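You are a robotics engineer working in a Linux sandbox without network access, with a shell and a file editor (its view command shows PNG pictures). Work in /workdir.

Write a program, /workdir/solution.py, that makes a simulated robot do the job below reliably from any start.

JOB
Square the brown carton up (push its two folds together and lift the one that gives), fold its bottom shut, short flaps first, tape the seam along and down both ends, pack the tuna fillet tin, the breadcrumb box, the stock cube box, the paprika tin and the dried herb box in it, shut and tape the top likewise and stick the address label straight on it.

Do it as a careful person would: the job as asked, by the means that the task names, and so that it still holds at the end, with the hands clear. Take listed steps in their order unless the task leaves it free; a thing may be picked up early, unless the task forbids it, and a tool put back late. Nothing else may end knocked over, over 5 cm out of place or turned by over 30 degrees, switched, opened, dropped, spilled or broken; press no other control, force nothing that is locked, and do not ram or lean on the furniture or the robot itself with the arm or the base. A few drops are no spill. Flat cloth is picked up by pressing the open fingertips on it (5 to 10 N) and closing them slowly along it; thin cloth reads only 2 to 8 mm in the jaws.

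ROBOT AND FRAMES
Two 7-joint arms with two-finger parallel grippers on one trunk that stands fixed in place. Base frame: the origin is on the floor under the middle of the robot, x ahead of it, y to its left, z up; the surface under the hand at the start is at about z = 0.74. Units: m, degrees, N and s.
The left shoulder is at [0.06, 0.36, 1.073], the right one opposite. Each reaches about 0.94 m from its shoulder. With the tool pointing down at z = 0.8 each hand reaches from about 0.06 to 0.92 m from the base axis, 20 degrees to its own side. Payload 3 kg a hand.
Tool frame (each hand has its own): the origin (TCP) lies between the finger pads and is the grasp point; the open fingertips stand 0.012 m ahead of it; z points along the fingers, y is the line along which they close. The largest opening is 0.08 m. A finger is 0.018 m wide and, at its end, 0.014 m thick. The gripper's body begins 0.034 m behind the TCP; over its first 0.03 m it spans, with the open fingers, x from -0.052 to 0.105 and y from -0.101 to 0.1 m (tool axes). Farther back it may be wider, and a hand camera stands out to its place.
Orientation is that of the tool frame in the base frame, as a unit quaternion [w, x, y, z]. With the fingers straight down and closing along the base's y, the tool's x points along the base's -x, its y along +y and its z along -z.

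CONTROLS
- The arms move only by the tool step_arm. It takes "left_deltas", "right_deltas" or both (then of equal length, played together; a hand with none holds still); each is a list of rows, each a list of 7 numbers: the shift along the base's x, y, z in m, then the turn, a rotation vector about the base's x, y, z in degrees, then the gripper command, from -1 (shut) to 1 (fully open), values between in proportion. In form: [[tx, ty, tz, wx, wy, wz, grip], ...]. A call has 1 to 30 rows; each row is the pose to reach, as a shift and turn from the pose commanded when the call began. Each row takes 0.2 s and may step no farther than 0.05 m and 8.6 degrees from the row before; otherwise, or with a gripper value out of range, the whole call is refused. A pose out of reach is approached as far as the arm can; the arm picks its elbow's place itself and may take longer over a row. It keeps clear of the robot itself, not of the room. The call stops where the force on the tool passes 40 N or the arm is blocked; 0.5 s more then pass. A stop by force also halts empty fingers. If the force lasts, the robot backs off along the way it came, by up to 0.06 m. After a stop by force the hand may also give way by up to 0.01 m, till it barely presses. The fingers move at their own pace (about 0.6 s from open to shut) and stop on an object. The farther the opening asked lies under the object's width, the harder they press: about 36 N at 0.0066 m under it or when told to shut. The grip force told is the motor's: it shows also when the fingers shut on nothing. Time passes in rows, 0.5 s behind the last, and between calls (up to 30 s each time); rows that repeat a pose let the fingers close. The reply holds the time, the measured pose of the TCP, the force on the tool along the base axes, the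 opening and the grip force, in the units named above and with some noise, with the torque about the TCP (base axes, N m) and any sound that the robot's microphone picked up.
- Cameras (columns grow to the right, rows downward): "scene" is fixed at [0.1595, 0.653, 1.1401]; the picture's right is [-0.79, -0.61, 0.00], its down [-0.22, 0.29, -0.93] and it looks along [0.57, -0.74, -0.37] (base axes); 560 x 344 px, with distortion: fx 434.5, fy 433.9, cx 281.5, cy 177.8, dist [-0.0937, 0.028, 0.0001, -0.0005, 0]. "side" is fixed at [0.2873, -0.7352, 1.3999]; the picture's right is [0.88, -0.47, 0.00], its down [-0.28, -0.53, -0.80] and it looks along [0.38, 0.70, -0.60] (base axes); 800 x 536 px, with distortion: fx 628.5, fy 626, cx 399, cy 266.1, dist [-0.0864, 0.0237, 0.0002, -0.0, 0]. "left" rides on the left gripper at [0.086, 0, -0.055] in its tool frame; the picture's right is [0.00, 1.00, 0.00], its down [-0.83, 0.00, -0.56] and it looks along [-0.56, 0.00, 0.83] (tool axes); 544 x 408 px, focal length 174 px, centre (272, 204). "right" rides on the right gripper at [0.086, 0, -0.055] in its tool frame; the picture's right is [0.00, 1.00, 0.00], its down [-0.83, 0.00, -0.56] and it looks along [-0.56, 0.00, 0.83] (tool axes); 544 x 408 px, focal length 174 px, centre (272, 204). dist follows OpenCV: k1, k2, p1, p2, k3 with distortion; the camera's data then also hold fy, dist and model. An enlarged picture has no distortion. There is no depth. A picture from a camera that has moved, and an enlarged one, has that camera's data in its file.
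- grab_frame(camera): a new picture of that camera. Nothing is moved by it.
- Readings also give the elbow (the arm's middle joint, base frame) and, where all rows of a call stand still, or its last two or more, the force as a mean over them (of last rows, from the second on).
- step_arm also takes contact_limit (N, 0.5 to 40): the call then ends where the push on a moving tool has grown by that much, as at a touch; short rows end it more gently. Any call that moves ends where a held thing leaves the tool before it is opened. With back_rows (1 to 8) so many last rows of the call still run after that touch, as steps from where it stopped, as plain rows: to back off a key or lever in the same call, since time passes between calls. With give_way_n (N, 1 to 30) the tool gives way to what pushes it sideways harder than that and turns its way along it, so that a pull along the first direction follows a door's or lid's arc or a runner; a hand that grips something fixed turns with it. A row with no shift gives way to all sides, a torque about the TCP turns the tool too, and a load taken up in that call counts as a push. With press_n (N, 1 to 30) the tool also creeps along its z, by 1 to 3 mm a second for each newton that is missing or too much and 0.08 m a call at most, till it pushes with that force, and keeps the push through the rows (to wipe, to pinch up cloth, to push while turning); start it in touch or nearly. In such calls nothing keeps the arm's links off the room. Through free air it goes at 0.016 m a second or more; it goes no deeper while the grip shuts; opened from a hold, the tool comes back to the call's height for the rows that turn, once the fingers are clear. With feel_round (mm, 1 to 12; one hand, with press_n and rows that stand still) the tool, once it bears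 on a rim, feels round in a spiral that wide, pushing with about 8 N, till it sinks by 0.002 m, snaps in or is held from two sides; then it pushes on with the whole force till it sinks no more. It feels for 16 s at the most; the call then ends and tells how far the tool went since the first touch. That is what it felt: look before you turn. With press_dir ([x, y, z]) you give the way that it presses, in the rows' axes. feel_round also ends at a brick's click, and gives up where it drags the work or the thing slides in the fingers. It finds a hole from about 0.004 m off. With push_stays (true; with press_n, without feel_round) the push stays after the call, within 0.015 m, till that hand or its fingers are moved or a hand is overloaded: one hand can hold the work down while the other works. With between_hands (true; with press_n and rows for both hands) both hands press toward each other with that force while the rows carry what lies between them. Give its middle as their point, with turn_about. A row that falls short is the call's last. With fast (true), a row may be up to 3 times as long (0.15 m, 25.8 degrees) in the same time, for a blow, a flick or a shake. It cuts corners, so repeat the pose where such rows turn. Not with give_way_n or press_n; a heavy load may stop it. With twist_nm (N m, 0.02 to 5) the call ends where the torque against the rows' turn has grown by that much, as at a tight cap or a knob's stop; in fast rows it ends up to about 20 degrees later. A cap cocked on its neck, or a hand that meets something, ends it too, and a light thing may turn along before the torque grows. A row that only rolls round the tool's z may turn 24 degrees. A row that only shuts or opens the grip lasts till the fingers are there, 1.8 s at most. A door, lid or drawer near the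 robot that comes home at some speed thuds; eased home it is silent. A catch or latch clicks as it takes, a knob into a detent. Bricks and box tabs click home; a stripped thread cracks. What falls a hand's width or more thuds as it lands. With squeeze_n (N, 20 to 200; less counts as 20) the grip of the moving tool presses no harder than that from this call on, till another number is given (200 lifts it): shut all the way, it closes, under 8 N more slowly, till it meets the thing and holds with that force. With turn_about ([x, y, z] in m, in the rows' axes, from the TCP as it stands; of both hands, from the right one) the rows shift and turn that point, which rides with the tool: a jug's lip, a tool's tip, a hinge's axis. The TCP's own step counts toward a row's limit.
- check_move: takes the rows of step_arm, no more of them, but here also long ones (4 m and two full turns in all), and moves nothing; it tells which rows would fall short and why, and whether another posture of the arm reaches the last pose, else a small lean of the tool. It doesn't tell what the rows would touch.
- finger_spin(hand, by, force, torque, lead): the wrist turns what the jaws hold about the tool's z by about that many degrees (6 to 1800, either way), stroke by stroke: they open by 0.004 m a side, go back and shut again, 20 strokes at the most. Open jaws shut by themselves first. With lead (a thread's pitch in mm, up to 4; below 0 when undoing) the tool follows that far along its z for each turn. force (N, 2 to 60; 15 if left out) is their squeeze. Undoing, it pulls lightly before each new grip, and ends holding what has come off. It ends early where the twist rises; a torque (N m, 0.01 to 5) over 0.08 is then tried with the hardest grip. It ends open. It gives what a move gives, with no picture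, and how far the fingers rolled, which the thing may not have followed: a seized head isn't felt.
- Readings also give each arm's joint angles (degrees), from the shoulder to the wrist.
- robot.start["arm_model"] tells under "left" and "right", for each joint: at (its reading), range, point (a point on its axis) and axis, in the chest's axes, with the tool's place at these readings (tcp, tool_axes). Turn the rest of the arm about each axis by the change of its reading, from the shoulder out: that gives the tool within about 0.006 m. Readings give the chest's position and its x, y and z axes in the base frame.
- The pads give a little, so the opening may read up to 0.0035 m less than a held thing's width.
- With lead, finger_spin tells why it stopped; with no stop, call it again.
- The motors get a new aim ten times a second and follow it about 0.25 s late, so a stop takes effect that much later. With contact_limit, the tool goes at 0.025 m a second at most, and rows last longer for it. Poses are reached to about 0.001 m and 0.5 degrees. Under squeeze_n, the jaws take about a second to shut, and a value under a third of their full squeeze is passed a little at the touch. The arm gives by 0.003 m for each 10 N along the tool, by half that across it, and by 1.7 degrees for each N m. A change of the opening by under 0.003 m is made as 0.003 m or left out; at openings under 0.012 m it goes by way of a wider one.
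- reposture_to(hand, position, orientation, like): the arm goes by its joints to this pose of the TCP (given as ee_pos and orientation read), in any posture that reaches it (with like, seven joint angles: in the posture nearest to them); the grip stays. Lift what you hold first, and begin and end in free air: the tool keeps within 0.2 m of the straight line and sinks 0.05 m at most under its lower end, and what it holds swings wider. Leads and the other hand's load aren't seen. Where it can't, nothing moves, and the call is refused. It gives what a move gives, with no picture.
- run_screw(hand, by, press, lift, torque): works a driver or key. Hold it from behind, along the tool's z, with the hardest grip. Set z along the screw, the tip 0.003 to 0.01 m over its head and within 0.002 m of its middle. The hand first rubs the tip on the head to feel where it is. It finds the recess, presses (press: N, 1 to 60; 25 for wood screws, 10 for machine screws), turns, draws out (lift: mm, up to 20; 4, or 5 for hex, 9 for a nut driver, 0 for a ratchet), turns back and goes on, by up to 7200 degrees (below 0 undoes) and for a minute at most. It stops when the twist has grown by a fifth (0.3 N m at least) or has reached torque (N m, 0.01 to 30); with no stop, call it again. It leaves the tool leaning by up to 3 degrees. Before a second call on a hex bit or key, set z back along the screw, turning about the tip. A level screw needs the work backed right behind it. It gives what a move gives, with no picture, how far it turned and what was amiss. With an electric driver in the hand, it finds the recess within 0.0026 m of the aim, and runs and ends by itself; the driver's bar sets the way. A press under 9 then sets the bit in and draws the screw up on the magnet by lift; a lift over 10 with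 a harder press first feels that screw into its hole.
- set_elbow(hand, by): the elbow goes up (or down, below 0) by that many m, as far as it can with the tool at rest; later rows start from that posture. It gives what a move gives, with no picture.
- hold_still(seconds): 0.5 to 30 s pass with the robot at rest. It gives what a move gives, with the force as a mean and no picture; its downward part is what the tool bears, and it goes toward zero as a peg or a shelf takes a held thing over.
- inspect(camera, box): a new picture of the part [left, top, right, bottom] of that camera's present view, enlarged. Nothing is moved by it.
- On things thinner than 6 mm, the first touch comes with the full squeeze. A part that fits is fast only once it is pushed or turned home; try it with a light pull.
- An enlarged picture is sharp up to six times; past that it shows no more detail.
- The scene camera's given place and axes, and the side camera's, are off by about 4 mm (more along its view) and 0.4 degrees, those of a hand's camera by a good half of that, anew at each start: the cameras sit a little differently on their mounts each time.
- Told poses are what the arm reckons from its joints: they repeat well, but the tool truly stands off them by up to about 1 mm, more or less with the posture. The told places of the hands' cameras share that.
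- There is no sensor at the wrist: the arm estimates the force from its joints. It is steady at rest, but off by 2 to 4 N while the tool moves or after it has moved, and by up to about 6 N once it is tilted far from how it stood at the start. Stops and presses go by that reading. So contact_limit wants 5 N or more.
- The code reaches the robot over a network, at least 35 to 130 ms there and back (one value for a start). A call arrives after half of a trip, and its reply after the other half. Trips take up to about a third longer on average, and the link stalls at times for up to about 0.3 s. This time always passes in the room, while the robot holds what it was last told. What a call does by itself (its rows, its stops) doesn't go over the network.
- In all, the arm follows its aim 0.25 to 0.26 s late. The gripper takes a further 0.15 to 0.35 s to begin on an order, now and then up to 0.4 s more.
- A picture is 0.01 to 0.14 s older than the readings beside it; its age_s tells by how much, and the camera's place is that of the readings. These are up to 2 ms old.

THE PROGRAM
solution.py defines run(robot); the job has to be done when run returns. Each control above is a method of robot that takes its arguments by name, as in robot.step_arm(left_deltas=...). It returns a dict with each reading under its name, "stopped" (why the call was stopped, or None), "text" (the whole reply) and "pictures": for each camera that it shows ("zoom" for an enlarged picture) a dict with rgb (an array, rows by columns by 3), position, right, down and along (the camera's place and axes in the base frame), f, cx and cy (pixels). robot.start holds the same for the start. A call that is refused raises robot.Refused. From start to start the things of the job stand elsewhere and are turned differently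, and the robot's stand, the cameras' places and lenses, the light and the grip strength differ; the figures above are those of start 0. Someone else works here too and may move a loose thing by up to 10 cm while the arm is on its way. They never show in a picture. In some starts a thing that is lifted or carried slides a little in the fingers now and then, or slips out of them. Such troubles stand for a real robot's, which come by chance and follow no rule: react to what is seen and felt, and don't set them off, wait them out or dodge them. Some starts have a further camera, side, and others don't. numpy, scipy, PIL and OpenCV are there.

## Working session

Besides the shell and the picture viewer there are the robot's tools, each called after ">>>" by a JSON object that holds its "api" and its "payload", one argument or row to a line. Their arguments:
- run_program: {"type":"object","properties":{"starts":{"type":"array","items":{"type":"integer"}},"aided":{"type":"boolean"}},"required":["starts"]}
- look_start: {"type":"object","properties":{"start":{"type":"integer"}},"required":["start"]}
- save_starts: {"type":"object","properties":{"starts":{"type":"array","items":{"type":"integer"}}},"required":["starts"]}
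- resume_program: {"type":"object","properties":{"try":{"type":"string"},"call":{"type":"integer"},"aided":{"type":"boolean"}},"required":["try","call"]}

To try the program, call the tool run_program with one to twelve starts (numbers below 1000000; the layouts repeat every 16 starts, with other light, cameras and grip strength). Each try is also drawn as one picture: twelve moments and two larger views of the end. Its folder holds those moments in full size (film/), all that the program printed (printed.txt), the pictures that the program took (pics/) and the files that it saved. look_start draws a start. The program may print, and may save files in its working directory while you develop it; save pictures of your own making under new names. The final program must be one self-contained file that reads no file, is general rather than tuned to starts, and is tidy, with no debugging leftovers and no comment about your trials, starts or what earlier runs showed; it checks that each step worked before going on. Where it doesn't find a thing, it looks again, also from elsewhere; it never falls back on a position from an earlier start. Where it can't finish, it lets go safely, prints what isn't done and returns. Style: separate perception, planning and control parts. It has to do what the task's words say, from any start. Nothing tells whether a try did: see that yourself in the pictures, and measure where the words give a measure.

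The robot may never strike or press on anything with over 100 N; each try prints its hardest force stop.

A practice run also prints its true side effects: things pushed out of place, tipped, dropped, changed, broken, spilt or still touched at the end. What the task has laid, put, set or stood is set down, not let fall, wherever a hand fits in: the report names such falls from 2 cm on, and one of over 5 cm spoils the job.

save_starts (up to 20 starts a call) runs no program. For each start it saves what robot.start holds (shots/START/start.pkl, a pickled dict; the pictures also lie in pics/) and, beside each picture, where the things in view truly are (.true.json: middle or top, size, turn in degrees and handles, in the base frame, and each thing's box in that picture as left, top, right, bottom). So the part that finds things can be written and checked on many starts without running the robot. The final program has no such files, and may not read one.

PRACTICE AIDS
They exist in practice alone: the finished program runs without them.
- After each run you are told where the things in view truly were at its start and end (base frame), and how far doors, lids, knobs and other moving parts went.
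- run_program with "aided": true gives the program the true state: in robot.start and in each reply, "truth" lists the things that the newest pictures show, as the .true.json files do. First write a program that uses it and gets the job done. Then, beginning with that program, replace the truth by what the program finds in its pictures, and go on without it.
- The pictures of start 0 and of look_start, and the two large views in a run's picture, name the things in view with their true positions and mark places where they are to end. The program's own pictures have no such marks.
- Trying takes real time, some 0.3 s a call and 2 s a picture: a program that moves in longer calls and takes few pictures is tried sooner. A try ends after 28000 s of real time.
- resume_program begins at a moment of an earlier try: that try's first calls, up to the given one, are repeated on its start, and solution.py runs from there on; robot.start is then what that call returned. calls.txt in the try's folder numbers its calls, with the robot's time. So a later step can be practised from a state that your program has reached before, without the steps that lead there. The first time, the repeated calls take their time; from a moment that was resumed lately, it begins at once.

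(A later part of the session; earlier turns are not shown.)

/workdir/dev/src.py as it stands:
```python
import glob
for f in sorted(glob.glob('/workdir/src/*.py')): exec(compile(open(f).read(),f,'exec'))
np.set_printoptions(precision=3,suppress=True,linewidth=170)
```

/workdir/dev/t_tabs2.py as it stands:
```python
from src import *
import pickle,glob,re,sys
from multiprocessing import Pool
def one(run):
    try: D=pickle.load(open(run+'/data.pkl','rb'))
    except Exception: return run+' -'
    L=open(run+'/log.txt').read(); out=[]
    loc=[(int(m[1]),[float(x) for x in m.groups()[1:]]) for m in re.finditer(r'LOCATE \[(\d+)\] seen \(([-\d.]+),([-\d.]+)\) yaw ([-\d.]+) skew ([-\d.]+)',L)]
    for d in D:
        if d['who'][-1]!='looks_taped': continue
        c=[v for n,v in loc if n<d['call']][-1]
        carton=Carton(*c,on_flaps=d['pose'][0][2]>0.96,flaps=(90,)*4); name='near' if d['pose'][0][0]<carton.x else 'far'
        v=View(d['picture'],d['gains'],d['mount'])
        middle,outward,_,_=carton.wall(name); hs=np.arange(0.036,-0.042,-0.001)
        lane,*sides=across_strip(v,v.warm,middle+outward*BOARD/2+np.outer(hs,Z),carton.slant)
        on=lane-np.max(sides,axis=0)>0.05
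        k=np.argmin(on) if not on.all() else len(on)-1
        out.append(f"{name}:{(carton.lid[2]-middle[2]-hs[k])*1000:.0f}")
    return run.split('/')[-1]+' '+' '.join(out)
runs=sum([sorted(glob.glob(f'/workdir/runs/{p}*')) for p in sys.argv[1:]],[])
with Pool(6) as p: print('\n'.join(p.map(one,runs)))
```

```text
[301] Trying again: stopped in row 5 (right hand): the held thing left the tool; the commanded pose is now the measured one.
[508] FINISHED 508 real 1335

start 178: the program ran to its end; ended at 1043 s after 497 calls; force stops 0; side effects: none; picture: runs/116_start178/film.png
truly, at the start (base frame, m): brown carton middle [0.71, -0.241, 0.744], turned -57.0 degrees; tuna fillet tin middle [0.567, 0.155, 0.753], turned 94.0 degrees; brown carton inside top [0.677, -0.262, 0.82], turned -57.0 degrees; breadcrumb box middle [0.68, 0.085, 0.756], turned -113.0 degrees; stock cube box middle [0.661, -0.015, 0.752], turned 171.0 degrees; paprika tin middle [0.803, 0.174, 0.755], turned 84.0 degrees; dried herb box middle [0.556, 0.007, 0.753], turned 7.0 degrees; address label middle [0.785, 0.039, 0.815], turned -101.0 degrees; brown carton left bottom flap middle [0.624, -0.254, 0.75], turned to 0.0 degrees (shut 90.0, open 0.0); slim hot pepper tuna can middle [0.605, 0.263, 0.768], turned -65.0 degrees; brown carton front bottom flap middle [0.639, -0.286, 0.744], turned to 0.0 degrees (shut 90.0, open 0.0); slim sweet corn tuna can middle [0.688, 0.263, 0.768], turned -65.0 degrees; brown carton left wall middle [0.691, -0.211, 0.75], turned to 2.0 degrees (shut 90.0, open 0.0); slim sweet corn tuna can middle [0.605, 0.345, 0.768], turned -125.0 degrees; slim sweet pepper tuna can middle [0.688, 0.345, 0.768], turned -45.0 degrees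; slim sweet pepper tuna can middle [0.771, 0.263, 0.768], turned -125.0 degrees
truly, at the end (base frame, m): brown carton middle [0.638, -0.212, 0.789], turned 1.0 degrees; tuna fillet tin middle [0.688, -0.287, 0.763], turned 1.0 degrees; brown carton inside top [0.639, -0.289, 0.75], turned 1.0 degrees; breadcrumb box middle [0.587, -0.288, 0.766], turned 0.0 degrees; stock cube box middle [0.635, -0.342, 0.757], turned 180.0 degrees; paprika tin middle [0.643, -0.299, 0.793], turned 90.0 degrees; dried herb box middle [0.635, -0.237, 0.758], turned 1.0 degrees; address label middle [0.639, -0.258, 0.837], turned -89.0 degrees; brown carton front top flap middle [0.639, -0.25, 0.835], turned to 90.2 degrees (shut 90.0, open 0.0); brown carton back top flap middle [0.633, -0.328, 0.835], turned to 89.9 degrees (shut 90.0, open 0.0); brown carton right top flap middle [0.71, -0.287, 0.831], turned to 89.9 degrees (shut 90.0, open 0.0); brown carton left top flap middle [0.562, -0.291, 0.831], turned to 89.9 degrees (shut 90.0, open 0.0); brown carton back wall middle [0.634, -0.366, 0.789], turned to 87.8 degrees (shut 90.0, open 0.0); brown carton right wall middle [0.748, -0.288, 0.789], turned to 92.2 degrees (shut 90.0, open 0.0); brown carton left wall middle [0.524, -0.29, 0.789], turned to 92.2 degrees (shut 90.0, open 0.0); brown carton front bottom flap middle [0.639, -0.25, 0.744], turned to 90.0 degrees (shut 90.0, open 0.0)
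truly, parts that move: brown carton left bottom flap turns from 90 (shut) to 0 (open) degrees: 0 at the start, 0 to 118.5 on the way, 89.7 at the end; brown carton front bottom flap turns from 90 (shut) to 0 (open) degrees: 0 at the start, -88.9 to 90.3 on the way, 90 at the end; brown carton left wall turns from 90 (shut) to 0 (open) degrees: 2 at the start, 2 to 135 on the way, 92.2 at the end; brown carton back bottom flap turns from 90 (shut) to 0 (open) degrees: 0 at the start, -86.3 to 90.3 on the way, 90 at the end; brown carton right bottom flap turns from 90 (shut) to 0 (open) degrees: -0 at the start, -0 to 119.2 on the way, 89.7 at the end; brown carton left top flap turns from 90 (shut) to 0 (open) degrees: 0 at the start, 0 to 119.9 on the way, 89.9 at the end; brown carton front top flap turns from 90 (shut) to 0 (open) degrees: 0 at the start, -163.6 to 90.3 on the way, 90.2 at the end; brown carton back wall turns from 90 (shut) to 0 (open) degrees: 178 at the start, 45 to 178 on the way, 87.8 at the end
[497] FINISHED 497 real 1338

start 179: the program ran to its end; ended at 1038 s after 501 calls; force stops 0; side effects: none; picture: runs/116_start179/film.png
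truly, at the start (base frame, m): brown carton middle [0.683, -0.232, 0.744], turned -100.0 degrees; tuna fillet tin middle [0.588, 0.155, 0.753], turned 34.0 degrees; brown carton inside top [0.644, -0.225, 0.82], turned -100.0 degrees; breadcrumb box middle [0.712, 0.149, 0.756], turned -67.0 degrees; stock cube box middle [0.562, 0.043, 0.752], turned -84.0 degrees; paprika tin middle [0.717, 0.021, 0.755], turned -124.0 degrees; dried herb box middle [0.882, -0.127, 0.754], turned -59.0 degrees; address label middle [0.85, 0.066, 0.815], turned -77.0 degrees; brown carton back bottom flap middle [0.575, -0.365, 0.753], turned to 0.0 degrees (shut 90.0, open 0.0); brown carton right bottom flap middle [0.572, -0.401, 0.746], turned to -0.0 degrees (shut 90.0, open 0.0); brown carton back wall middle [0.657, -0.38, 0.753], turned to 178.0 degrees (shut 90.0, open 0.0); brown carton right wall middle [0.651, -0.415, 0.746], turned to 2.0 degrees (shut 90.0, open 0.0); slim hot pepper tuna can middle [0.605, 0.263, 0.768], turned -65.0 degrees; slim sweet corn tuna can middle [0.688, 0.263, 0.768], turned -65.0 degrees; brown carton front bottom flap middle [0.6, -0.218, 0.744], turned to 0.0 degrees (shut 90.0, open 0.0); brown carton left bottom flap middle [0.61, -0.184, 0.75], turned to 0.0 degrees (shut 90.0, open 0.0)
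truly, at the end (base frame, m): brown carton middle [0.634, -0.214, 0.789], turned 1.0 degrees; tuna fillet tin middle [0.686, -0.291, 0.763], turned 1.0 degrees; brown carton inside top [0.635, -0.291, 0.75], turned 1.0 degrees; breadcrumb box middle [0.577, -0.292, 0.765], turned 1.0 degrees; stock cube box middle [0.633, -0.341, 0.757], turned 1.0 degrees; paprika tin middle [0.635, -0.3, 0.794], turned -89.0 degrees; dried herb box middle [0.631, -0.24, 0.758], turned -179.0 degrees; address label middle [0.636, -0.261, 0.837], turned -89.0 degrees; brown carton back top flap middle [0.632, -0.33, 0.835], turned to 90.0 degrees (shut 90.0, open 0.0); brown carton front top flap middle [0.634, -0.252, 0.835], turned to 90.2 degrees (shut 90.0, open 0.0); brown carton right top flap middle [0.707, -0.289, 0.831], turned to 89.9 degrees (shut 90.0, open 0.0); brown carton left top flap middle [0.559, -0.293, 0.831], turned to 89.9 degrees (shut 90.0, open 0.0); brown carton back wall middle [0.632, -0.368, 0.789], turned to 88.5 degrees (shut 90.0, open 0.0); brown carton right wall middle [0.745, -0.289, 0.789], turned to 91.5 degrees (shut 90.0, open 0.0); brown carton left wall middle [0.521, -0.293, 0.789], turned to 91.5 degrees (shut 90.0, open 0.0); brown carton back bottom flap middle [0.632, -0.33, 0.744], turned to 90.0 degrees (shut 90.0, open 0.0)
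truly, parts that move: brown carton back bottom flap turns from 90 (shut) to 0 (open) degrees: 0 at the start, -87 to 90.3 on the way, 90 at the end; brown carton right bottom flap turns from 90 (shut) to 0 (open) degrees: -0 at the start, -0 to 121.4 on the way, 89.7 at the end; brown carton back wall turns from 90 (shut) to 0 (open) degrees: 178 at the start, 45 to 178 on the way, 88.5 at the end; brown carton right wall turns from 90 (shut) to 0 (open) degrees: 2 at the start, 2 to 135 on the way, 91.5 at the end; brown carton front bottom flap turns from 90 (shut) to 0 (open) degrees: 0 at the start, -88.5 to 90.3 on the way, 90 at the end; brown carton left bottom flap turns from 90 (shut) to 0 (open) degrees: 0 at the start, 0 to 119 on the way, 89.7 at the end; brown carton left wall turns from 90 (shut) to 0 (open) degrees: 2 at the start, 2 to 91.7 on the way, 91.5 at the end; brown carton right top flap turns from 90 (shut) to 0 (open) degrees: -0 at the start, -0 to 120.5 on the way, 89.9 at the end
[246] Trying again: the fingers land on something.
[501] FINISHED 501 real 1300

start 180: the program ran to its end; ended at 1003 s after 495 calls; force stops 0; side effects: none; picture: runs/116_start180/film.png
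truly, at the start (base frame, m): brown carton middle [0.693, -0.178, 0.744], turned -62.0 degrees; tuna fillet tin middle [0.589, 0.153, 0.753], turned 93.0 degrees; brown carton inside top [0.658, -0.196, 0.82], turned -62.0 degrees; breadcrumb box middle [0.671, 0.191, 0.756], turned -101.0 degrees; stock cube box middle [0.557, 0.036, 0.752], turned -88.0 degrees; paprika tin middle [0.644, 0.052, 0.755], turned -87.0 degrees; dried herb box middle [0.724, 0.049, 0.753], turned -106.0 degrees; address label middle [0.852, 0.086, 0.815], turned -68.0 degrees; brown carton left bottom flap middle [0.606, -0.184, 0.75], turned to 0.0 degrees (shut 90.0, open 0.0); brown carton front bottom flap middle [0.619, -0.217, 0.744], turned to 0.0 degrees (shut 90.0, open 0.0); slim hot pepper tuna can middle [0.605, 0.313, 0.768], turned -65.0 degrees; brown carton left wall middle [0.677, -0.147, 0.75], turned to 2.0 degrees (shut 90.0, open 0.0); brown carton back bottom flap middle [0.69, -0.349, 0.753], turned to 0.0 degrees (shut 90.0, open 0.0); slim sweet corn tuna can middle [0.688, 0.313, 0.768], turned -65.0 degrees; brown carton right bottom flap middle [0.71, -0.379, 0.746], turned to -0.0 degrees (shut 90.0, open 0.0); slim sweet corn tuna can middle [0.605, 0.395, 0.768], turned -125.0 degrees
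truly, at the end (base frame, m): brown carton middle [0.634, -0.162, 0.789], turned 1.0 degrees; tuna fillet tin middle [0.683, -0.236, 0.763], turned 1.0 degrees; brown carton inside top [0.635, -0.239, 0.75], turned 1.0 degrees; breadcrumb box middle [0.574, -0.238, 0.765], turned 1.0 degrees; stock cube box middle [0.632, -0.29, 0.757], turned 2.0 degrees; paprika tin middle [0.636, -0.249, 0.794], turned -89.0 degrees; dried herb box middle [0.63, -0.189, 0.758], turned -179.0 degrees; address label middle [0.632, -0.21, 0.837], turned -89.0 degrees; brown carton back top flap middle [0.63, -0.277, 0.835], turned to 90.0 degrees (shut 90.0, open 0.0); brown carton front top flap middle [0.635, -0.2, 0.835], turned to 90.3 degrees (shut 90.0, open 0.0); brown carton right top flap middle [0.706, -0.236, 0.831], turned to 89.9 degrees (shut 90.0, open 0.0); brown carton left top flap middle [0.559, -0.242, 0.831], turned to 89.9 degrees (shut 90.0, open 0.0); brown carton back wall middle [0.631, -0.316, 0.789], turned to 87.8 degrees (shut 90.0, open 0.0); brown carton right wall middle [0.744, -0.237, 0.789], turned to 92.2 degrees (shut 90.0, open 0.0); brown carton left wall middle [0.52, -0.241, 0.789], turned to 92.2 degrees (shut 90.0, open 0.0); brown carton back bottom flap middle [0.63, -0.277, 0.744], turned to 90.0 degrees (shut 90.0, open 0.0)
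truly, parts that move: brown carton left bottom flap turns from 90 (shut) to 0 (open) degrees: 0 at the start, 0 to 117.9 on the way, 89.7 at the end; brown carton front bottom flap turns from 90 (shut) to 0 (open) degrees: 0 at the start, -88.1 to 90.3 on the way, 90 at the end; brown carton left wall turns from 90 (shut) to 0 (open) degrees: 2 at the start, 2 to 135 on the way, 92.2 at the end; brown carton back bottom flap turns from 90 (shut) to 0 (open) degrees: 0 at the start, -87.1 to 90.3 on the way, 90 at the end; brown carton right bottom flap turns from 90 (shut) to 0 (open) degrees: -0 at the start, -0 to 120.2 on the way, 89.7 at the end; brown carton back wall turns from 90 (shut) to 0 (open) degrees: 178 at the start, 45 to 178 on the way, 87.8 at the end; brown carton left top flap turns from 90 (shut) to 0 (open) degrees: 0 at the start, 0 to 120.2 on the way, 89.9 at the end; brown carton front top flap turns from 90 (shut) to 0 (open) degrees: 0 at the start, -163.1 to 90.3 on the way, 90.3 at the end
[282] Trying again: the fingers land on something.
[481] !! slow call 109 s
[482] !! slow call 163 s
[483] !! slow call 184 s
[484] !! slow call 272 s
[486] !! slow call 173 s
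[487] !! slow call 118 s
[488] !! slow call 90 s
[495] FINISHED 495 real 2352

start 181: the program ran to its end; ended at 1062 s after 518 calls; force stops 0; side effects: none; picture: runs/116_start181/film.png
truly, at the start (base frame, m): brown carton middle [0.621, -0.209, 0.744], turned -83.0 degrees; tuna fillet tin middle [0.585, 0.136, 0.753], turned -82.0 degrees; brown carton inside top [0.582, -0.214, 0.82], turned -83.0 degrees; breadcrumb box middle [0.678, 0.098, 0.756], turned -71.0 degrees; stock cube box middle [0.554, 0.001, 0.752], turned 50.0 degrees; paprika tin middle [0.643, -0.012, 0.755], turned 77.0 degrees; dried herb box middle [0.71, -0.005, 0.753], turned -88.0 degrees; address label middle [0.796, 0.097, 0.815], turned -109.0 degrees; slim hot pepper tuna can middle [0.605, 0.263, 0.768], turned -65.0 degrees; slim sweet corn tuna can middle [0.688, 0.263, 0.768], turned -65.0 degrees; slim sweet corn tuna can middle [0.605, 0.345, 0.768], turned -125.0 degrees; slim sweet pepper tuna can middle [0.688, 0.345, 0.768], turned -45.0 degrees; slim sweet pepper tuna can middle [0.771, 0.263, 0.768], turned -125.0 degrees; slim hot pepper tuna can middle [0.771, 0.345, 0.768], turned -45.0 degrees; brown carton left bottom flap middle [0.537, -0.184, 0.75], turned to 0.0 degrees (shut 90.0, open 0.0); brown carton front bottom flap middle [0.538, -0.22, 0.744], turned to 0.0 degrees (shut 90.0, open 0.0)
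truly, at the end (base frame, m): brown carton middle [0.635, -0.216, 0.789], turned 1.0 degrees; tuna fillet tin middle [0.69, -0.293, 0.763], turned 1.0 degrees; brown carton inside top [0.636, -0.293, 0.75], turned 1.0 degrees; breadcrumb box middle [0.58, -0.296, 0.765], turned -179.0 degrees; stock cube box middle [0.636, -0.344, 0.757], turned 0.0 degrees; paprika tin middle [0.64, -0.305, 0.794], turned 90.0 degrees; dried herb box middle [0.634, -0.24, 0.758], turned -179.0 degrees; address label middle [0.634, -0.262, 0.837], turned -89.0 degrees; brown carton back top flap middle [0.635, -0.331, 0.835], turned to 90.0 degrees (shut 90.0, open 0.0); brown carton front top flap middle [0.636, -0.254, 0.835], turned to 90.3 degrees (shut 90.0, open 0.0); brown carton right top flap middle [0.709, -0.291, 0.831], turned to 90.0 degrees (shut 90.0, open 0.0); brown carton left top flap middle [0.562, -0.294, 0.831], turned to 90.0 degrees (shut 90.0, open 0.0); brown carton back wall middle [0.635, -0.37, 0.789], turned to 89.2 degrees (shut 90.0, open 0.0); brown carton right wall middle [0.747, -0.291, 0.789], turned to 90.8 degrees (shut 90.0, open 0.0); brown carton left wall middle [0.523, -0.294, 0.789], turned to 90.8 degrees (shut 90.0, open 0.0); brown carton back bottom flap middle [0.635, -0.331, 0.744], turned to 90.0 degrees (shut 90.0, open 0.0)
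truly, parts that move: brown carton left bottom flap turns from 90 (shut) to 0 (open) degrees: 0 at the start, 0 to 118.8 on the way, 89.7 at the end; brown carton front bottom flap turns from 90 (shut) to 0 (open) degrees: 0 at the start, -89.3 to 90.3 on the way, 90 at the end; brown carton back wall turns from 90 (shut) to 0 (open) degrees: 178 at the start, 45 to 178 on the way, 89.2 at the end; brown carton back bottom flap turns from 90 (shut) to 0 (open) degrees: 0 at the start, -87.4 to 90.3 on the way, 90 at the end; brown carton right wall turns from 90 (shut) to 0 (open) degrees: 2 at the start, 2 to 135 on the way, 90.8 at the end; brown carton right bottom flap turns from 90 (shut) to 0 (open) degrees: -0 at the start, -0 to 120 on the way, 89.7 at the end; brown carton back top flap turns from 90 (shut) to 0 (open) degrees: 0 at the start, -161 to 90.3 on the way, 90 at the end; brown carton left wall turns from 90 (shut) to 0 (open) degrees: 2 at the start, 2 to 90.9 on the way, 90.8 at the end
[255] Trying again: stopped in row 4 (right hand): the held thing left the tool; the commanded pose is now the measured one.
[309] Trying again: stopped in row 4 (right hand): the held thing left the tool; the commanded pose is now the measured one.
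[518] FINISHED 518 real 1292

start 182: the program ran to its end; ended at 1047 s after 518 calls; force stops 0; side effects: none; picture: runs/116_start182/film.png
truly, at the start (base frame, m): brown carton middle [0.659, -0.234, 0.744], turned -106.0 degrees; tuna fillet tin middle [0.569, 0.104, 0.753], turned -80.0 degrees; brown carton inside top [0.621, -0.224, 0.82], turned -106.0 degrees; breadcrumb box middle [0.697, 0.167, 0.756], turned -19.0 degrees; stock cube box middle [0.537, -0.009, 0.752], turned -64.0 degrees; paprika tin middle [0.761, -0.068, 0.757], turned -178.0 degrees; dried herb box middle [0.68, 0.047, 0.753], turned 168.0 degrees; address label middle [0.83, 0.069, 0.815], turned -78.0 degrees; brown carton back bottom flap middle [0.538, -0.356, 0.753], turned to 0.0 degrees (shut 90.0, open 0.0); brown carton front bottom flap middle [0.578, -0.212, 0.744], turned to 0.0 degrees (shut 90.0, open 0.0); brown carton left bottom flap middle [0.591, -0.179, 0.75], turned to 0.0 degrees (shut 90.0, open 0.0); brown carton right bottom flap middle [0.532, -0.391, 0.746], turned to -0.0 degrees (shut 90.0, open 0.0); brown carton back wall middle [0.619, -0.379, 0.753], turned to 178.0 degrees (shut 90.0, open 0.0); brown carton left wall middle [0.668, -0.201, 0.75], turned to 2.0 degrees (shut 90.0, open 0.0); brown carton right wall middle [0.609, -0.413, 0.746], turned to 2.0 degrees (shut 90.0, open 0.0); slim hot pepper tuna can middle [0.605, 0.263, 0.768], turned -65.0 degrees
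truly, at the end (base frame, m): brown carton middle [0.635, -0.216, 0.789], turned 2.0 degrees; tuna fillet tin middle [0.688, -0.291, 0.763], turned 3.0 degrees; brown carton inside top [0.637, -0.293, 0.75], turned 2.0 degrees; breadcrumb box middle [0.591, -0.295, 0.766], turned -179.0 degrees; stock cube box middle [0.64, -0.345, 0.757], turned 2.0 degrees; paprika tin middle [0.646, -0.306, 0.793], turned 92.0 degrees; dried herb box middle [0.637, -0.243, 0.758], turned -178.0 degrees; address label middle [0.638, -0.263, 0.837], turned -88.0 degrees; brown carton back top flap middle [0.638, -0.331, 0.835], turned to 90.0 degrees (shut 90.0, open 0.0); brown carton front top flap middle [0.636, -0.254, 0.835], turned to 90.3 degrees (shut 90.0, open 0.0); brown carton right top flap middle [0.711, -0.29, 0.831], turned to 90.0 degrees (shut 90.0, open 0.0); brown carton left top flap middle [0.564, -0.295, 0.831], turned to 90.0 degrees (shut 90.0, open 0.0); brown carton back wall middle [0.64, -0.37, 0.789], turned to 89.9 degrees (shut 90.0, open 0.0); brown carton right wall middle [0.749, -0.289, 0.789], turned to 90.1 degrees (shut 90.0, open 0.0); brown carton left wall middle [0.525, -0.296, 0.789], turned to 90.1 degrees (shut 90.0, open 0.0); brown carton back bottom flap middle [0.638, -0.331, 0.744], turned to 90.0 degrees (shut 90.0, open 0.0)
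truly, parts that move: brown carton back bottom flap turns from 90 (shut) to 0 (open) degrees: 0 at the start, -87.5 to 90.3 on the way, 90 at the end; brown carton front bottom flap turns from 90 (shut) to 0 (open) degrees: 0 at the start, -88.7 to 90.3 on the way, 90 at the end; brown carton left bottom flap turns from 90 (shut) to 0 (open) degrees: 0 at the start, 0 to 120.7 on the way, 89.7 at the end; brown carton right bottom flap turns from 90 (shut) to 0 (open) degrees: -0 at the start, -0 to 119.8 on the way, 89.7 at the end; brown carton back wall turns from 90 (shut) to 0 (open) degrees: 178 at the start, 45 to 178 on the way, 89.9 at the end; brown carton left wall turns from 90 (shut) to 0 (open) degrees: 2 at the start, 2 to 90.2 on the way, 90.1 at the end; brown carton right wall turns from 90 (shut) to 0 (open) degrees: 2 at the start, 2 to 135 on the way, 90.1 at the end; brown carton back top flap turns from 90 (shut) to 0 (open) degrees: 0 at the start, -162 to 90.3 on the way, 90 at the end
[518] FINISHED 518 real 1333

start 183: the program ran to its end; ended at 1166 s after 549 calls; force stops 0; side effects: none; picture: runs/116_start183/film.png
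truly, at the start (base frame, m): brown carton middle [0.701, -0.222, 0.744], turned -92.0 degrees; tuna fillet tin middle [0.568, 0.157, 0.753], turned -89.0 degrees; brown carton inside top [0.661, -0.22, 0.82], turned -92.0 degrees; breadcrumb box middle [0.674, 0.133, 0.756], turned -71.0 degrees; stock cube box middle [0.582, 0.056, 0.752], turned -86.0 degrees; paprika tin middle [0.662, 0.029, 0.755], turned -92.0 degrees; dried herb box middle [0.76, -0.009, 0.753], turned -92.0 degrees; address label middle [0.853, 0.043, 0.815], turned -111.0 degrees; slim sweet corn tuna can middle [0.688, 0.263, 0.768], turned -65.0 degrees; slim hot pepper tuna can middle [0.605, 0.263, 0.768], turned -65.0 degrees; slim sweet pepper tuna can middle [0.771, 0.263, 0.768], turned -125.0 degrees; slim sweet pepper tuna can middle [0.688, 0.345, 0.768], turned -45.0 degrees; slim hot pepper tuna can middle [0.854, 0.263, 0.768], turned -125.0 degrees; label feeder middle [0.878, 0.034, 0.777], turned -111.0 degrees; slim sweet corn tuna can middle [0.605, 0.345, 0.768], turned -125.0 degrees; slim hot pepper tuna can middle [0.771, 0.345, 0.768], turned -45.0 degrees
truly, at the end (base frame, m): brown carton middle [0.633, -0.215, 0.789], turned 0.0 degrees; tuna fillet tin middle [0.687, -0.293, 0.763], turned 180.0 degrees; brown carton inside top [0.633, -0.292, 0.75], turned 0.0 degrees; breadcrumb box middle [0.579, -0.293, 0.765], turned 0.0 degrees; stock cube box middle [0.633, -0.343, 0.757], turned 0.0 degrees; paprika tin middle [0.638, -0.303, 0.794], turned -90.0 degrees; dried herb box middle [0.634, -0.24, 0.758], turned -180.0 degrees; address label middle [0.635, -0.261, 0.837], turned -90.0 degrees; brown carton back top flap middle [0.635, -0.33, 0.835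], turned to 90.0 degrees (shut 90.0, open 0.0); brown carton front top flap middle [0.633, -0.253, 0.835], turned to 90.3 degrees (shut 90.0, open 0.0); brown carton right top flap middle [0.707, -0.292, 0.831], turned to 90.0 degrees (shut 90.0, open 0.0); brown carton left top flap middle [0.56, -0.291, 0.831], turned to 90.0 degrees (shut 90.0, open 0.0); brown carton back wall middle [0.635, -0.368, 0.789], turned to 90.7 degrees (shut 90.0, open 0.0); brown carton right wall middle [0.746, -0.292, 0.789], turned to 89.3 degrees (shut 90.0, open 0.0); brown carton left wall middle [0.522, -0.292, 0.789], turned to 89.3 degrees (shut 90.0, open 0.0); brown carton back bottom flap middle [0.635, -0.33, 0.744], turned to 90.0 degrees (shut 90.0, open 0.0)
truly, parts that move: brown carton back bottom flap turns from 90 (shut) to 0 (open) degrees: 0 at the start, -87.7 to 90.3 on the way, 90 at the end; brown carton front bottom flap turns from 90 (shut) to 0 (open) degrees: 0 at the start, -89.2 to 90.3 on the way, 90 at the end; brown carton back wall turns from 90 (shut) to 0 (open) degrees: 178 at the start, 45 to 178 on the way, 90.7 at the end; brown carton right bottom flap turns from 90 (shut) to 0 (open) degrees: -0 at the start, -0 to 121.8 on the way, 89.7 at the end; brown carton left bottom flap turns from 90 (shut) to 0 (open) degrees: 0 at the start, 0 to 120.3 on the way, 89.7 at the end; brown carton right wall turns from 90 (shut) to 0 (open) degrees: 2 at the start, 2 to 135 on the way, 89.3 at the end; brown carton left wall turns from 90 (shut) to 0 (open) degrees: 2 at the start, 2 to 89.4 on the way, 89.3 at the end; brown carton right top flap turns from 90 (shut) to 0 (open) degrees: -0 at the start, -0 to 119.6 on the way, 90 at the end
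[107] Trying again: the tape gun has slipped.
[286] Trying again: stopped in row 4 (right hand): the held thing left the tool; the commanded pose is now the measured one.
[358] Trying again: stopped in row 5 (right hand): the held thing left the tool; the commanded pose is now the measured one.
[535] !! slow call 142 s
[536] !! slow call 246 s
[537] !! slow call 300 s
[538] !! slow call 207 s
[539] !! slow call 49 s
[540] !! slow call 342 s
[541] !! slow call 135 s
[542] !! slow call 74 s
[549] FINISHED 549 real 2974
```

```bash
cd /workdir; for s in 173 174 175 176 177 178 179 180 181 182 183; do echo -n "$s: "; python dev/t_tabs2.py 116_start$s 2>&1 | tr '\n' ' '; echo; done; cat runs/116_start172/printed.txt | tail -5; ls runs/116_start172 | head -30
```

```text
173: 116_start173 near:62 far:64 near:88 far:88 
174: 116_start174 near:62 far:60 near:88 far:88 
175: 116_start175 near:64 far:63 near:88 far:88 
176: 116_start176 near:63 far:63 near:88 far:88 
177: 116_start177 near:63 far:63 near:88 far:88 
178: 116_start178 near:63 far:59 near:88 far:88 
179: 116_start179 near:62 far:62 near:88 far:88 
180: 116_start180 near:61 far:60 near:88 far:88 
181: 116_start181 near:64 far:65 near:88 far:88 
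182: 116_start182 near:60 far:35 near:88 far:88 
183: 116_start183 near:61 far:60 near:88 far:88 
[408] Could not pack the stock cube box: it does not get into the carton.
[554] Could not pack the stock cube box: it does not get into the carton.
[701] Could not pack the stock cube box: it does not get into the carton.
calls.txt
data.pkl
film
film.png
log.txt
pics
printed.txt
solution.py
state0.pkl
state1.pkl
state2.pkl
state3.pkl
state4.pkl
state5.pkl
state6.pkl
state7.pkl
state8.pkl
state9.pkl
```

View /workdir/runs/116_start172/film.png

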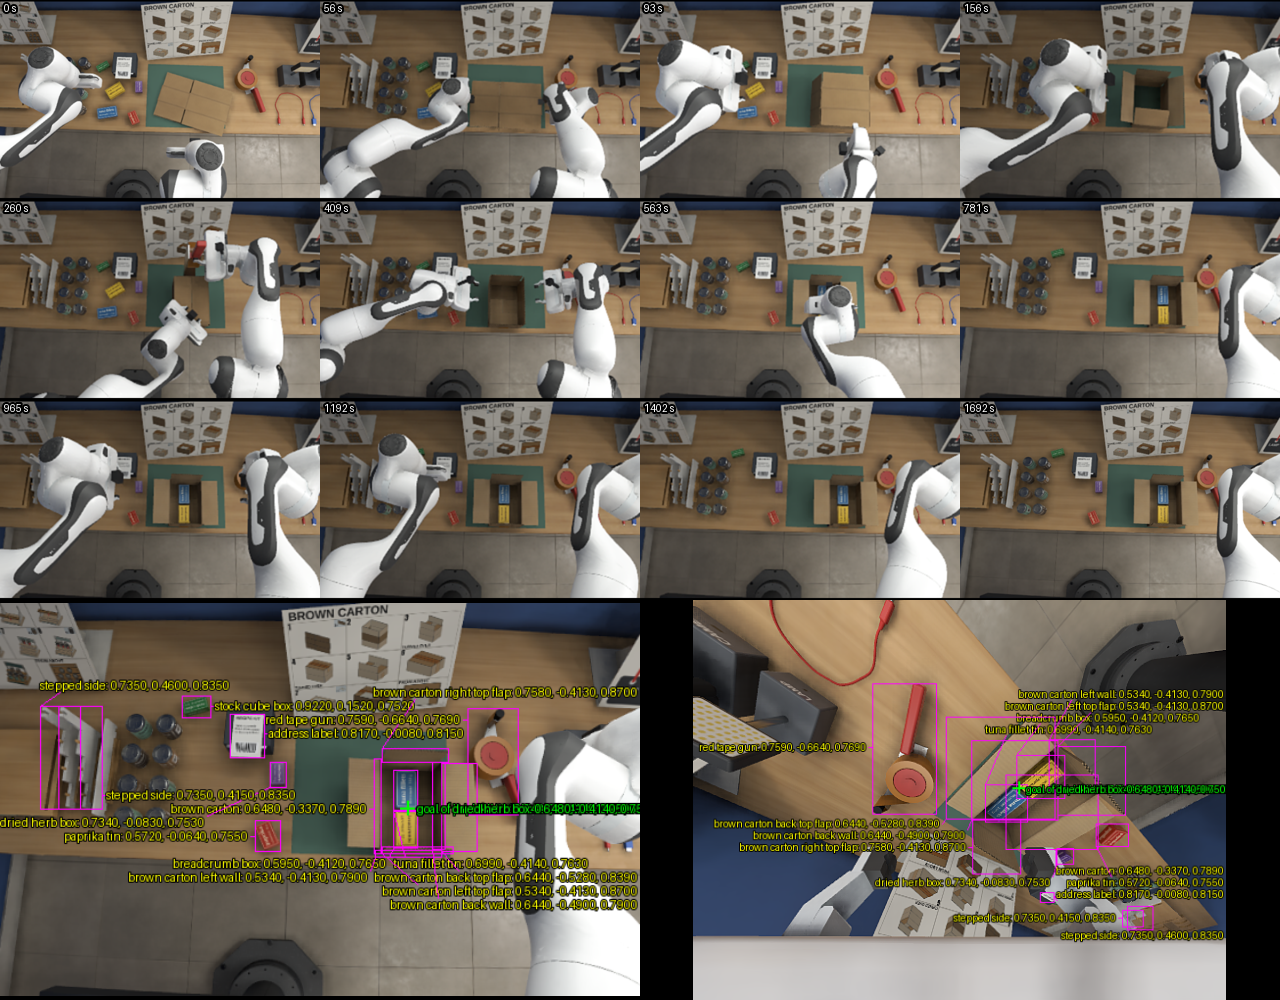

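```bash
cd /workdir; sed -n 1,135p src/c_planning.py; awk '/---- packing/,/---- label/' src/c_planning.py
```

```text
# =============================================================================
# Planning
# =============================================================================

Pose = namedtuple("Pose", "point frame opening", defaults=(None, None, None))   # None: as it was
Transfer = namedtuple("Transfer", "room hand grasp release")

TIP, FINGER = 0.012, 0.009          # the fingertips stand this far ahead, and to either side
OPEN, SHUT = 0.08, 0.0
PLAY = 0.014                        # the fingers open this much wider than what they take
CRUISE = 1.05                       # height at which a hand clears everything
CARRY = 0.90                        # and at which goods pass over the spread flaps
SKIM = 0.025                        # the tape gun is carried this low over the bench, so that a slip does no harm
TAB = 0.045                         # the roller goes this far down the end walls
SHOULDERS = {hand: np.array([0.06, 0.36 * SIDE[hand], 1.073]) for hand in HANDS}
END = LENGTH / 2 + BOARD            # from the carton's middle to the outside of an end wall
PINCH = 0.057                       # from a flap's hinge to where it is pinched
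FLAT_SKEW = 2
FLAT_HALF = (LENGTH + WIDTH) / 2


def shifted(pose, shift):
    return pose._replace(point=pose.point + shift)


def tip_at(point, frame, edge, opening=None):
    """The pose that puts one edge of the fingertips (+1: the camera's) on a point."""
    return Pose(point - frame @ [FINGER * edge, 0, TIP], frame, opening)


def attitude(hand, frame):
    """A tool frame as a lean (rotation vector) and a yaw that lies within the wrist's range."""
    axis = np.cross(-Z, frame[:, 2])
    lean = axis / (np.linalg.norm(axis) + 1e-12) * np.arctan2(np.linalg.norm(axis), -frame[2, 2])
    camera = Rotation.from_rotvec(-lean).apply(np.array(frame[:, 0]))
    middle = -50 * SIDE[hand]
    return np.r_[np.degrees(lean), wrap(yaw_of(-camera) - middle) + middle]


def frame_of(lean_and_yaw):
    return Rotation.from_rotvec(np.radians(lean_and_yaw[:3])).as_matrix() @ down(lean_and_yaw[3])


def spare_stretch(hand, pose):
    """How much farther the arm could stretch at this pose, and the heading of its wrist."""
    wrist = pose.point - 0.2104 * pose.frame[:, 2] - SHOULDERS[hand]
    return 0.714 - np.hypot(np.hypot(*wrist[:2]) - 0.088, wrist[2]), yaw_of(wrist)


def spare_reach(hand, pose):
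    """The spare stretch; below 0 the pose is too far off, or the wrist does not turn to it."""
    spare, bearing = spare_stretch(hand, pose)
    outward_yaw = -SIDE[hand] * attitude(hand, pose.frame)[3]
    return spare if pose.frame[2, 2] >= -0.5 or -SIDE[hand] * bearing - 130 < outward_yaw < 215 else -1.0


def within_reach(hand, pose):
    """The pose, drawn toward the shoulder if it is too far off."""
    while spare_stretch(hand, pose)[0] < 0.008 and pose.point[0] > 0.4:
        pose = shifted(pose, unit(at_height(SHOULDERS[hand] - pose.point, 0)) * 0.005)
    return pose


def hand_points(pose):
    """Points on the fingers, body, camera and wrist."""
    parts = [grid([-FINGER, 0, FINGER], side * (pose.opening / 2 + np.linspace(0, thickness, 3)), z)
             for side in (-1, 1) for z, thickness in ((TIP, 0.014), (0, 0.017), (-0.012, 0.021), (-0.024, 0.026))]
    for z in (-0.034, -0.06, -0.09):
        parts += [grid([-0.035, 0, 0.035], np.linspace(-0.102, 0.102, 11), z), grid([-0.052], [-0.045, 0, 0.045], z),
                  grid([0.055, 0.08, 0.108 if z > -0.06 else 0.122], [-0.025, 0, 0.025], min(z, -0.048))]
    parts += [grid([-0.05, 0, 0.05], [-0.05, 0, 0.05], z) for z in (-0.13, -0.18)]
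    return pose.point + np.concatenate([part.reshape(-1, 3) for part in parts]) @ pose.frame.T


def clearance(points, obstacles):
    return min(obstacle.distance(points).min() for obstacle in obstacles)


def solid_points(box, count=7):
    shares = np.linspace(-0.5, 0.5, count)
    return box.centre + (grid(shares, shares, 0).reshape(-1, 3) * box.size) @ rotation(Z, box.yaw).T


def gun_boxes(gun):
    turn = rotation(Z, gun.yaw)
    rolls = [Box(gun.hub - Z * 0.022, gun.yaw + 30 * k, (2 * ROLL * cos(15), ROLL * 0.55, 0.056)) for k in range(6)]
    return rolls + [Box(gun.hub + turn @ HANDLE_FROM_HUB, gun.yaw, (0.13, 0.02, 0.03))]


def label_boxes(label):
    feeder = at_height(label.centre + heading(label.yaw) * 0.024, TABLE + FEEDER[2] / 2)
    return [Box(feeder, label.yaw, FEEDER), replace(label, size=(*LABEL, 0.012))]


def carton_boxes(carton):
    """The open carton with its long flaps spread flat and its short flaps upright."""
    short = [Box(carton.lid + carton.along * LENGTH / 2 * end + Z * FLAP / 2, carton.yaw, (0.016, WIDTH, FLAP))
             for end in (-1, 1)]
    return [Box(carton.centre, carton.yaw, (2 * END, WIDTH + 2 * BOARD, DEPTH)),
            Box(carton.lid, carton.yaw, (LENGTH, WIDTH + 2 * FLAP + 2 * BOARD, 0.014)), *short]


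def parked(hand):
    return Pose(np.array([0.64, 0.62 * SIDE[hand], CRUISE + 0.03]), down(-40 * SIDE[hand]))


def above(hand, x, y):
    """A pose that looks down on the bench ahead of this point."""
    return within_reach(hand, Pose(np.array([x, y, CRUISE]), down(), OPEN))


def beside(hand, spot):
    """A pose that looks at the carton from the hand's own side."""
    return within_reach(hand, Pose(at_height(spot + Y * SIDE[hand] * 0.17, 1.11), leaning(Y * SIDE[hand], 20), OPEN))


def work_spot(mat):
    """Where the carton is folded: on the mat, as far as the left arm reaches."""
    return np.array([mat[0] - 0.062, max(mat[1] - 0.015, -0.315), MAT])


# ---- squaring up ----------------------------------------------------------------------------------

class Squaring:
    """Poses of the two hands that push the folds of the flat carton together and raise the right one."""

    def __init__(self, flat):
        self.flat, self.along = flat, flat.along
        self.left_fold = at_height(flat.centre, MAT) - flat.along * FLAT_HALF
        right_fold = self.left_fold + flat.along * 2 * FLAT_HALF
        self.pivot = right_fold + Z * 0.0088 - self.rising(FLAT_SKEW) * WIDTH   # the groove is 8.8 mm up
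        for self.slide in np.arange(0.125, 0.03, -0.005):
            self.reach = min(spare_reach("left", self.left(angle, 0.004)) for angle in range(24, 85, 6))
# ---- packing --------------------------------------------------------------------------------------

# Where each thing goes: its middle along and across the carton, its turn, and the height of its underside.
STOWAGE = dict(zip(GOODS, ((0.054, 0, 0, 0), (-0.053, 0, 0, 0), (0, -0.051, 0, 0),
                           (0, -0.010, 90, 0.032), (0, 0.051, 0, 0))))


def stowed(name, size, carton):
    along, across, turn, height = STOWAGE[name]
    middle = carton.centre + carton.along * along + carton.across * across
    return Box(at_height(middle, MAT + 2 * BOARD + height + size[2] / 2), carton.yaw + turn, size)


def peering(carton, frame):
    """The upright hand with its camera over the middle of the carton."""
    return Pose(carton.lid + Z * 0.12 - frame[:, 0] * 0.075, frame)


def shoving(carton, y):
    """Poses of the fingers inside a long wall that slide the open carton to this y and straighten it."""
    way = np.sign(y - carton.y)
    goal = replace(carton, y=y, yaw=0)
    return [Pose(at.lid + at.across * way * (WIDTH / 2 - FINGER - gap) - Z * 0.004, down(at.yaw + 90), 0.06)
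            for at, gap in ((carton, 0.015), (carton, 0), (goal, 0), (goal, 0.015))]


def carried(grasp, box, goal):
    """Where a grasp ends up when its box is taken to the goal."""
    turn = rotation(Z, goal.yaw - box.yaw)
    return Pose(goal.centre + turn @ (grasp.point - box.centre), turn @ grasp.frame, grasp.opening)


def grasps_of(box, leans, offsets):
    for quarter, lean, offset in product(range(4), leans, offsets):
        yaw, width = box.yaw + 90 * quarter, box.size[1 - quarter % 2]
        if width < OPEN - 0.01 and abs(offset) < box.size[quarter % 2] / 2 - 0.012:
            point = at_height(box.centre + heading(yaw) * offset, box.top - 0.001 - 0.003 * abs(sin(lean)))
            yield Pose(point, rotation(heading(yaw + 90), lean) @ down(yaw), width + PLAY)


def room_for(hand, pose, obstacles):
    """The least clearance of a hand that comes in along its fingers; below 0 it does not fit or reach."""
    back = -pose.frame[:, 2]
    reach = min(spare_reach(hand, shifted(pose, shift)) for shift in (0, back * 0.06, at_height([0, 0], 0.9 - pose.point[2])))
    if reach < 0.004:
        return reach - 0.004
    points = hand_points(pose)
    return min(clearance(points + back * np.arange(0, 0.1, 0.015)[:, None, None], obstacles),
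               points[:, 2].min() - MAT, 0.012)


def releases_in(carton, name, grasp, box):
    """Upright poses that let the thing go over its place, as deep as the hand fits between the flaps."""
    for half_turn in (0, 180):
        goal = stowed(name, box.size, carton)
        pose = carried(grasp, box, replace(goal, yaw=goal.yaw + half_turn))
        pose = pose._replace(point=at_height(pose.point, max(pose.point[2] + 0.001, carton.lid[2] - 0.032)))
        if np.abs((hand_points(pose) - carton.centre) @ carton.along).max() < LENGTH / 2 - 0.003:
            yield pose


def best_of(plans):
    """The plan that leaves the most room, if any leaves some."""
    return max((plan for plan in plans if plan.room > 0), key=lambda plan: plan.room, default=None)


def packings(name, box, carton, obstacles):
    """Ways to take a thing straight into the carton."""
    for hand, grasp in product(HANDS, grasps_of(box, (0,), (0, 0.006, -0.006, 0.012))):
        for release in releases_in(carton, name, grasp, box):
            if spare_reach(hand, shifted(release, Z * 0.14)) > 0:
                off_centre = np.linalg.norm((grasp.point - box.centre)[:2])
                yield Transfer(room_for(hand, grasp, obstacles) - 0.1 * off_centre, hand, grasp, release)


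def ranked(poses, obstacles):
    """Those of these poses that a hand can take, roomy and upright ones first."""
    rated = [(room_for(hand, pose, obstacles) - 0.02 * min(1 + pose.frame[2, 2], 0.2), hand, pose)
             for pose in poses for hand in HANDS]
    return sorted((entry for entry in rated if entry[0] > 0), key=lambda entry: -entry[0])


def relays(name, box, carton, obstacles):
    """Ways to set a thing down on a free spot from where it can be packed."""
    grasps = ranked(grasps_of(box, (0, 18, -18, 35, -35), (0, 0.012, -0.012)), obstacles)[:12]
    spots = [replace(box, centre=at_height([x, y], box.centre[2]), yaw=yaw) for yaw in (0, 90)
             for x in np.arange(0.565, 0.8, 0.03) for y in carton.y + np.arange(0.2, 0.5, 0.03)]
    spots = sorted(spots, key=lambda spot: -min(clearance(solid_points(spot, 3), obstacles), 0.06))
    for spot in spots[:40] if grasps else ():
        onward = best_of(packings(name, spot, carton, obstacles))
        if onward and clearance(solid_points(spot), obstacles) > 0.012:
            for (room, hand, grasp), half_turn in product(grasps, (0, 180)):
                release = carried(grasp, box, replace(spot, yaw=spot.yaw + half_turn))
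                yield Transfer(min(room, onward.room, room_for(hand, release, obstacles)), hand, grasp, release)


def presses_at(spots, leans):
    """Shut fingertips on these spots, the hand leaning by these rotation vectors."""
    for lean, yaw in product(leans, range(0, 360, 30)):
        frame = frame_of([*lean, yaw])
        lowest = [*-np.sign(frame[2, :2].round(2)) * (FINGER, 0.012), TIP]
        yield from (Pose(spot - frame @ lowest, frame, SHUT) for spot in spots)


def presses_on(box, obstacles):
    """Presses on the middle of a thing's top or, where there is no room for those, on its near rim from afar."""
    middle = at_height(box.centre, box.top)
    leans = [np.zeros(3)] + [heading(direction) * tilt for direction in range(0, 360, 45) for tilt in (12, 24, 36)]
    presses = ranked(presses_at([middle], leans), obstacles)
    if not presses or presses[0][0] < 0.004:
        rim = solid_points(replace(box, centre=middle, size=tuple(np.subtract(box.size, 0.022))), 3)
        leans = [heading(direction) * tilt for direction in range(-150, -29, 15) for tilt in (20, 30, 40, 50, 60)]
        presses += ranked(presses_at(rim[np.argsort(rim[:, 0])[[0, 1, 4]]], leans), obstacles)
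    return sorted(presses, key=lambda entry: -entry[0])[:12]


def drags(box, obstacles):
    """Ways to slide a thing, under the fingertips, to where it can be grasped, or at least toward the robot."""
    presses = presses_on(box, obstacles)
    least = min(clearance(solid_points(box), obstacles) - 0.002, 0.006)
    for distance, direction in product((0.025, 0.05, 0.08), range(0, 360, 30)) if presses else ():
        path = np.outer(np.linspace(0.25, 1, 4), heading(direction) * distance)
        goal = replace(box, centre=box.centre + path[-1])
        if goal.centre[0] > 0.54 and clearance(solid_points(box) + path[:, None], obstacles) > least:
            grasps = ranked(grasps_of(goal, (0, 18, -18), (0,)), obstacles)
            onward = max([-0.04 * path[-1, 0]] + [room for room, _, _ in grasps])
            for room, hand, press in presses if onward > 0 else ():
                rooms = [room, onward] + [room_for(hand, shifted(press, shift), obstacles) for shift in path[1::2]]
                yield Transfer(min(rooms), hand, press, shifted(press, path[-1]))


def alike(first, second):
    return first.hand == second.hand and np.linalg.norm(first.grasp.point - second.grasp.point) < 0.02 \
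        and np.linalg.norm(turn_between(first.grasp.frame, second.grasp.frame)) < 15


def plan_packing(name, box, carton, obstacles, failed):
    """The next move for a thing, as its kind and its poses: the most direct one that leaves fair room."""
    fallback = (None, None)
    for kind, plans in (("pack", packings(name, box, carton, obstacles)), ("relay", relays(name, box, carton, obstacles)),
                        ("drag", drags(box, obstacles))):
        plan = best_of(plan for plan in plans if not any(alike(plan, other) for other in failed))
        if plan and plan.room > 0.004:
            return kind, plan
        if plan and (fallback[1] is None or plan.room > fallback[1].room):
            fallback = kind, plan
    return fallback


# ---- label ----------------------------------------------------------------------------------------
```

```bash
cd /workdir; cat dev/pr.sh; dev/pr.sh 116_start172 235 300 200 | head -90; cat dev/t_152.py
```

```text
#!/bin/bash
# pr.sh run_dir_prefix from to [width] [q]: compact log lines
awk -v a=$2 -v b=$3 '{ if (match($0,/\[[0-9]+\]/)) n=substr($0,RSTART+1,RLENGTH-2)+0; if (n>=a && n<=b) print }' /workdir/runs/$1/log.txt | sed -E 's/ +/ /g; s/\[ /[/g; s/([^0-9])0\./\1./g' | ( [ -z "$5" ] && sed -E 's/ q[-0-9,]+//g' || cat ) | cut -c1-${4:-200}
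 [235] put R p[.696 -.312 .804] F[-1 -2 1] o55 g26 
 [236] put R p[.696 -.312 .804] F[-1 -2 2] o65 g0 
 [237] put R p[.696 -.312 .915] F[0 -3 0] o65 g0 
 [238] shows_inside R p[.717 -.312 .957] F[-3 -2 1] o65 g0 
 lies_in [239] True
== 8 pack the breadcrumb box [239] t=480.9 real 634
 [240] approach R p[.639 -.62 1.081] F[-1 -2 3] o65 g0 
 [241] search L p[.68 .021 1.05 ] F[1 3 0] o80 g0 
 [243] look_closely L p[.64 .621 1.08 ] F[0 1 0] o80 g0 
 [244] look_closely R p[.687 .079 .875] F[0 -2 1] o65 g0 
 [246] pick R p[.696 .064 .819] F[-1 -3 0] o65 g0 
 [247] pick R p[.705 .051 .77 ] F[-2 -1 0] o65 g0 
 [248] pick R p[.705 .051 .77 ] F[-2 -1 1] o51 g26 
 [249] pick R p[.693 .069 .847] F[-2 -2 -1] o51 g27 
 [250] put R p[.577 .068 .9 ] F[-2 -2 0] o51 g26 
 [251] put R p[.577 .067 .786] F[-2 -2 0] o51 g26 
 [252] put R p[.577 .067 .77 ] F[-1 -2 1] o51 g26 
 [253] put R p[.577 .067 .77 ] F[-1 -2 1] o62 g0 
 [254] put R p[.61 .067 .875] F[-2 -3 2] o62 g0 
 [255] approach R p[.639 -.62 1.08 ] F[-2 -3 1] o62 g0 
 [256] search L p[.68 .021 1.05 ] F[1 1 1] o80 g0 
 [258] look_closely L p[.639 .62 1.08 ] F[1 0 0] o80 g0 
 [259] look_closely R p[.566 .068 .881] F[0 -2 2] o66 g0 
 [261] pick R p[.565 .067 .822] F[-2 -2 2] o66 g0 
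 [262] pick R p[.565 .067 .771] F[-2 -2 0] o66 g0 
 [263] pick R p[.565 .067 .771] F[-3 -2 1] o51 g25 
 [264] pick R p[.565 .067 .851] F[0 -1 2] o51 g26 
 [265] put R p[.584 -.127 .9 ] F[-2 -3 -1] o51 g26 
 [266] put R p[.587 -.153 .9 ] F[-1 -2 0] o51 g26 
 [267] put R p[.589 -.314 .88 ] F[-2 -3 0] o51 g26 
 [268] put R p[.59 -.313 .805] F[0 -3 1] o51 g26 
 [269] put R p[.59 -.313 .805] F[-1 -3 2] o62 g0 
 [270] put R p[.589 -.313 .914] F[-2 -3 2] o62 g0 
 [271] shows_inside R p[.568 -.314 .957] F[-1 -3 3] o62 g0 
 lies_in [272] True
== 9 pack the stock cube box [272] t=563.7 real 705
 [273] approach R p[.639 -.62 1.08 ] F[-1 -3 2] o62 g0 
 [274] approach R p[.64 -.62 1.08] F[0 -2 1] o62 g0 
 [275] search L p[.68 .022 1.05 ] F[0 1 2] o80 g0 
 [277] look_closely L p[.831 .117 .886] F[0 1 1] o0 g21 
 [279] drag L p[.845 .115 .828] F[2 0 2] o0 g20 
 [280] drag L p[.855 .115 .783] F[1 2 -1] o0 g21 
 [281] drag L p[.855 .116 .767] F[0 2 0] o0 g21 
 [282] drag L p[.776 .116 .754] F[3 3 5] o0 g21 
 [283] drag L p[.758 .117 .849] F[2 2 1] o0 g20 
 [284] search L p[.677 .021 1.046] F[0 0 -1] o80 g0 
 [286] shows_inside L p[.64 .621 1.081] F[-1 1 0] o80 g0 
 [287] shows_inside R p[.7 -.264 .957] F[-2 -2 1] o62 g0 
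 lies_in [288] False
 [289] shove R p[.643 -.364 .877] F[-2 -2 2] o59 g0 
 [290] shove R p[.643 -.364 .833] F[-2 -1 1] o59 g0 
 [291] shove R p[.642 -.466 .832] F[-2 -2 1] o59 g0 
 [292] shove R p[.642 -.466 .953] F[-2 -2 0] o59 g0 
 [293] locate L p[.615 -.215 1.11 ] F[2 0 1] o80 g0 R p[.643 -.584 1.11 ] F[-1 -1 3] o80 g0 
 [296] locate L p[.615 -.116 1.11 ] F[0 -1 0] o80 g0 
 LOCATE [296] seen (.6435,-.4133) yaw .5 skew 88.8 flaps [0 -84 1 -85] s.86 | true None
 [297] approach R p[.64 -.62 1.08] F[-2 -1 1] o80 g0 
 [298] search L p[.681 .022 1.051] F[1 3 0] o80 g0 
 [300] shows_inside L p[.64 .621 1.081] F[0 -3 1] o80 g0 
from src import *
import pickle
D=pickle.load(open('/workdir/runs/097_start152/data.pkl','rb'))
ims=[]
for d in D:
    if 366<=d['call']<=381:
        ims.append(cv2.putText(cv2.resize(d['picture']['rgb'],(450,338)),f"{d['call']} {d['who'][-1]}",(3,14),0,0.5,(255,255,0)))
        print(d['call'],d['who'],find_gun(View(d['picture'],d['gains'],d['mount'])),np.round(d['pose'][0],3))
ims=(ims+[ims[0]*0]*6)[:6]
cv2.imwrite('/workdir/v/a.png',np.vstack([np.hstack(ims[:3]),np.hstack(ims[3:])])[...,::-1])
```

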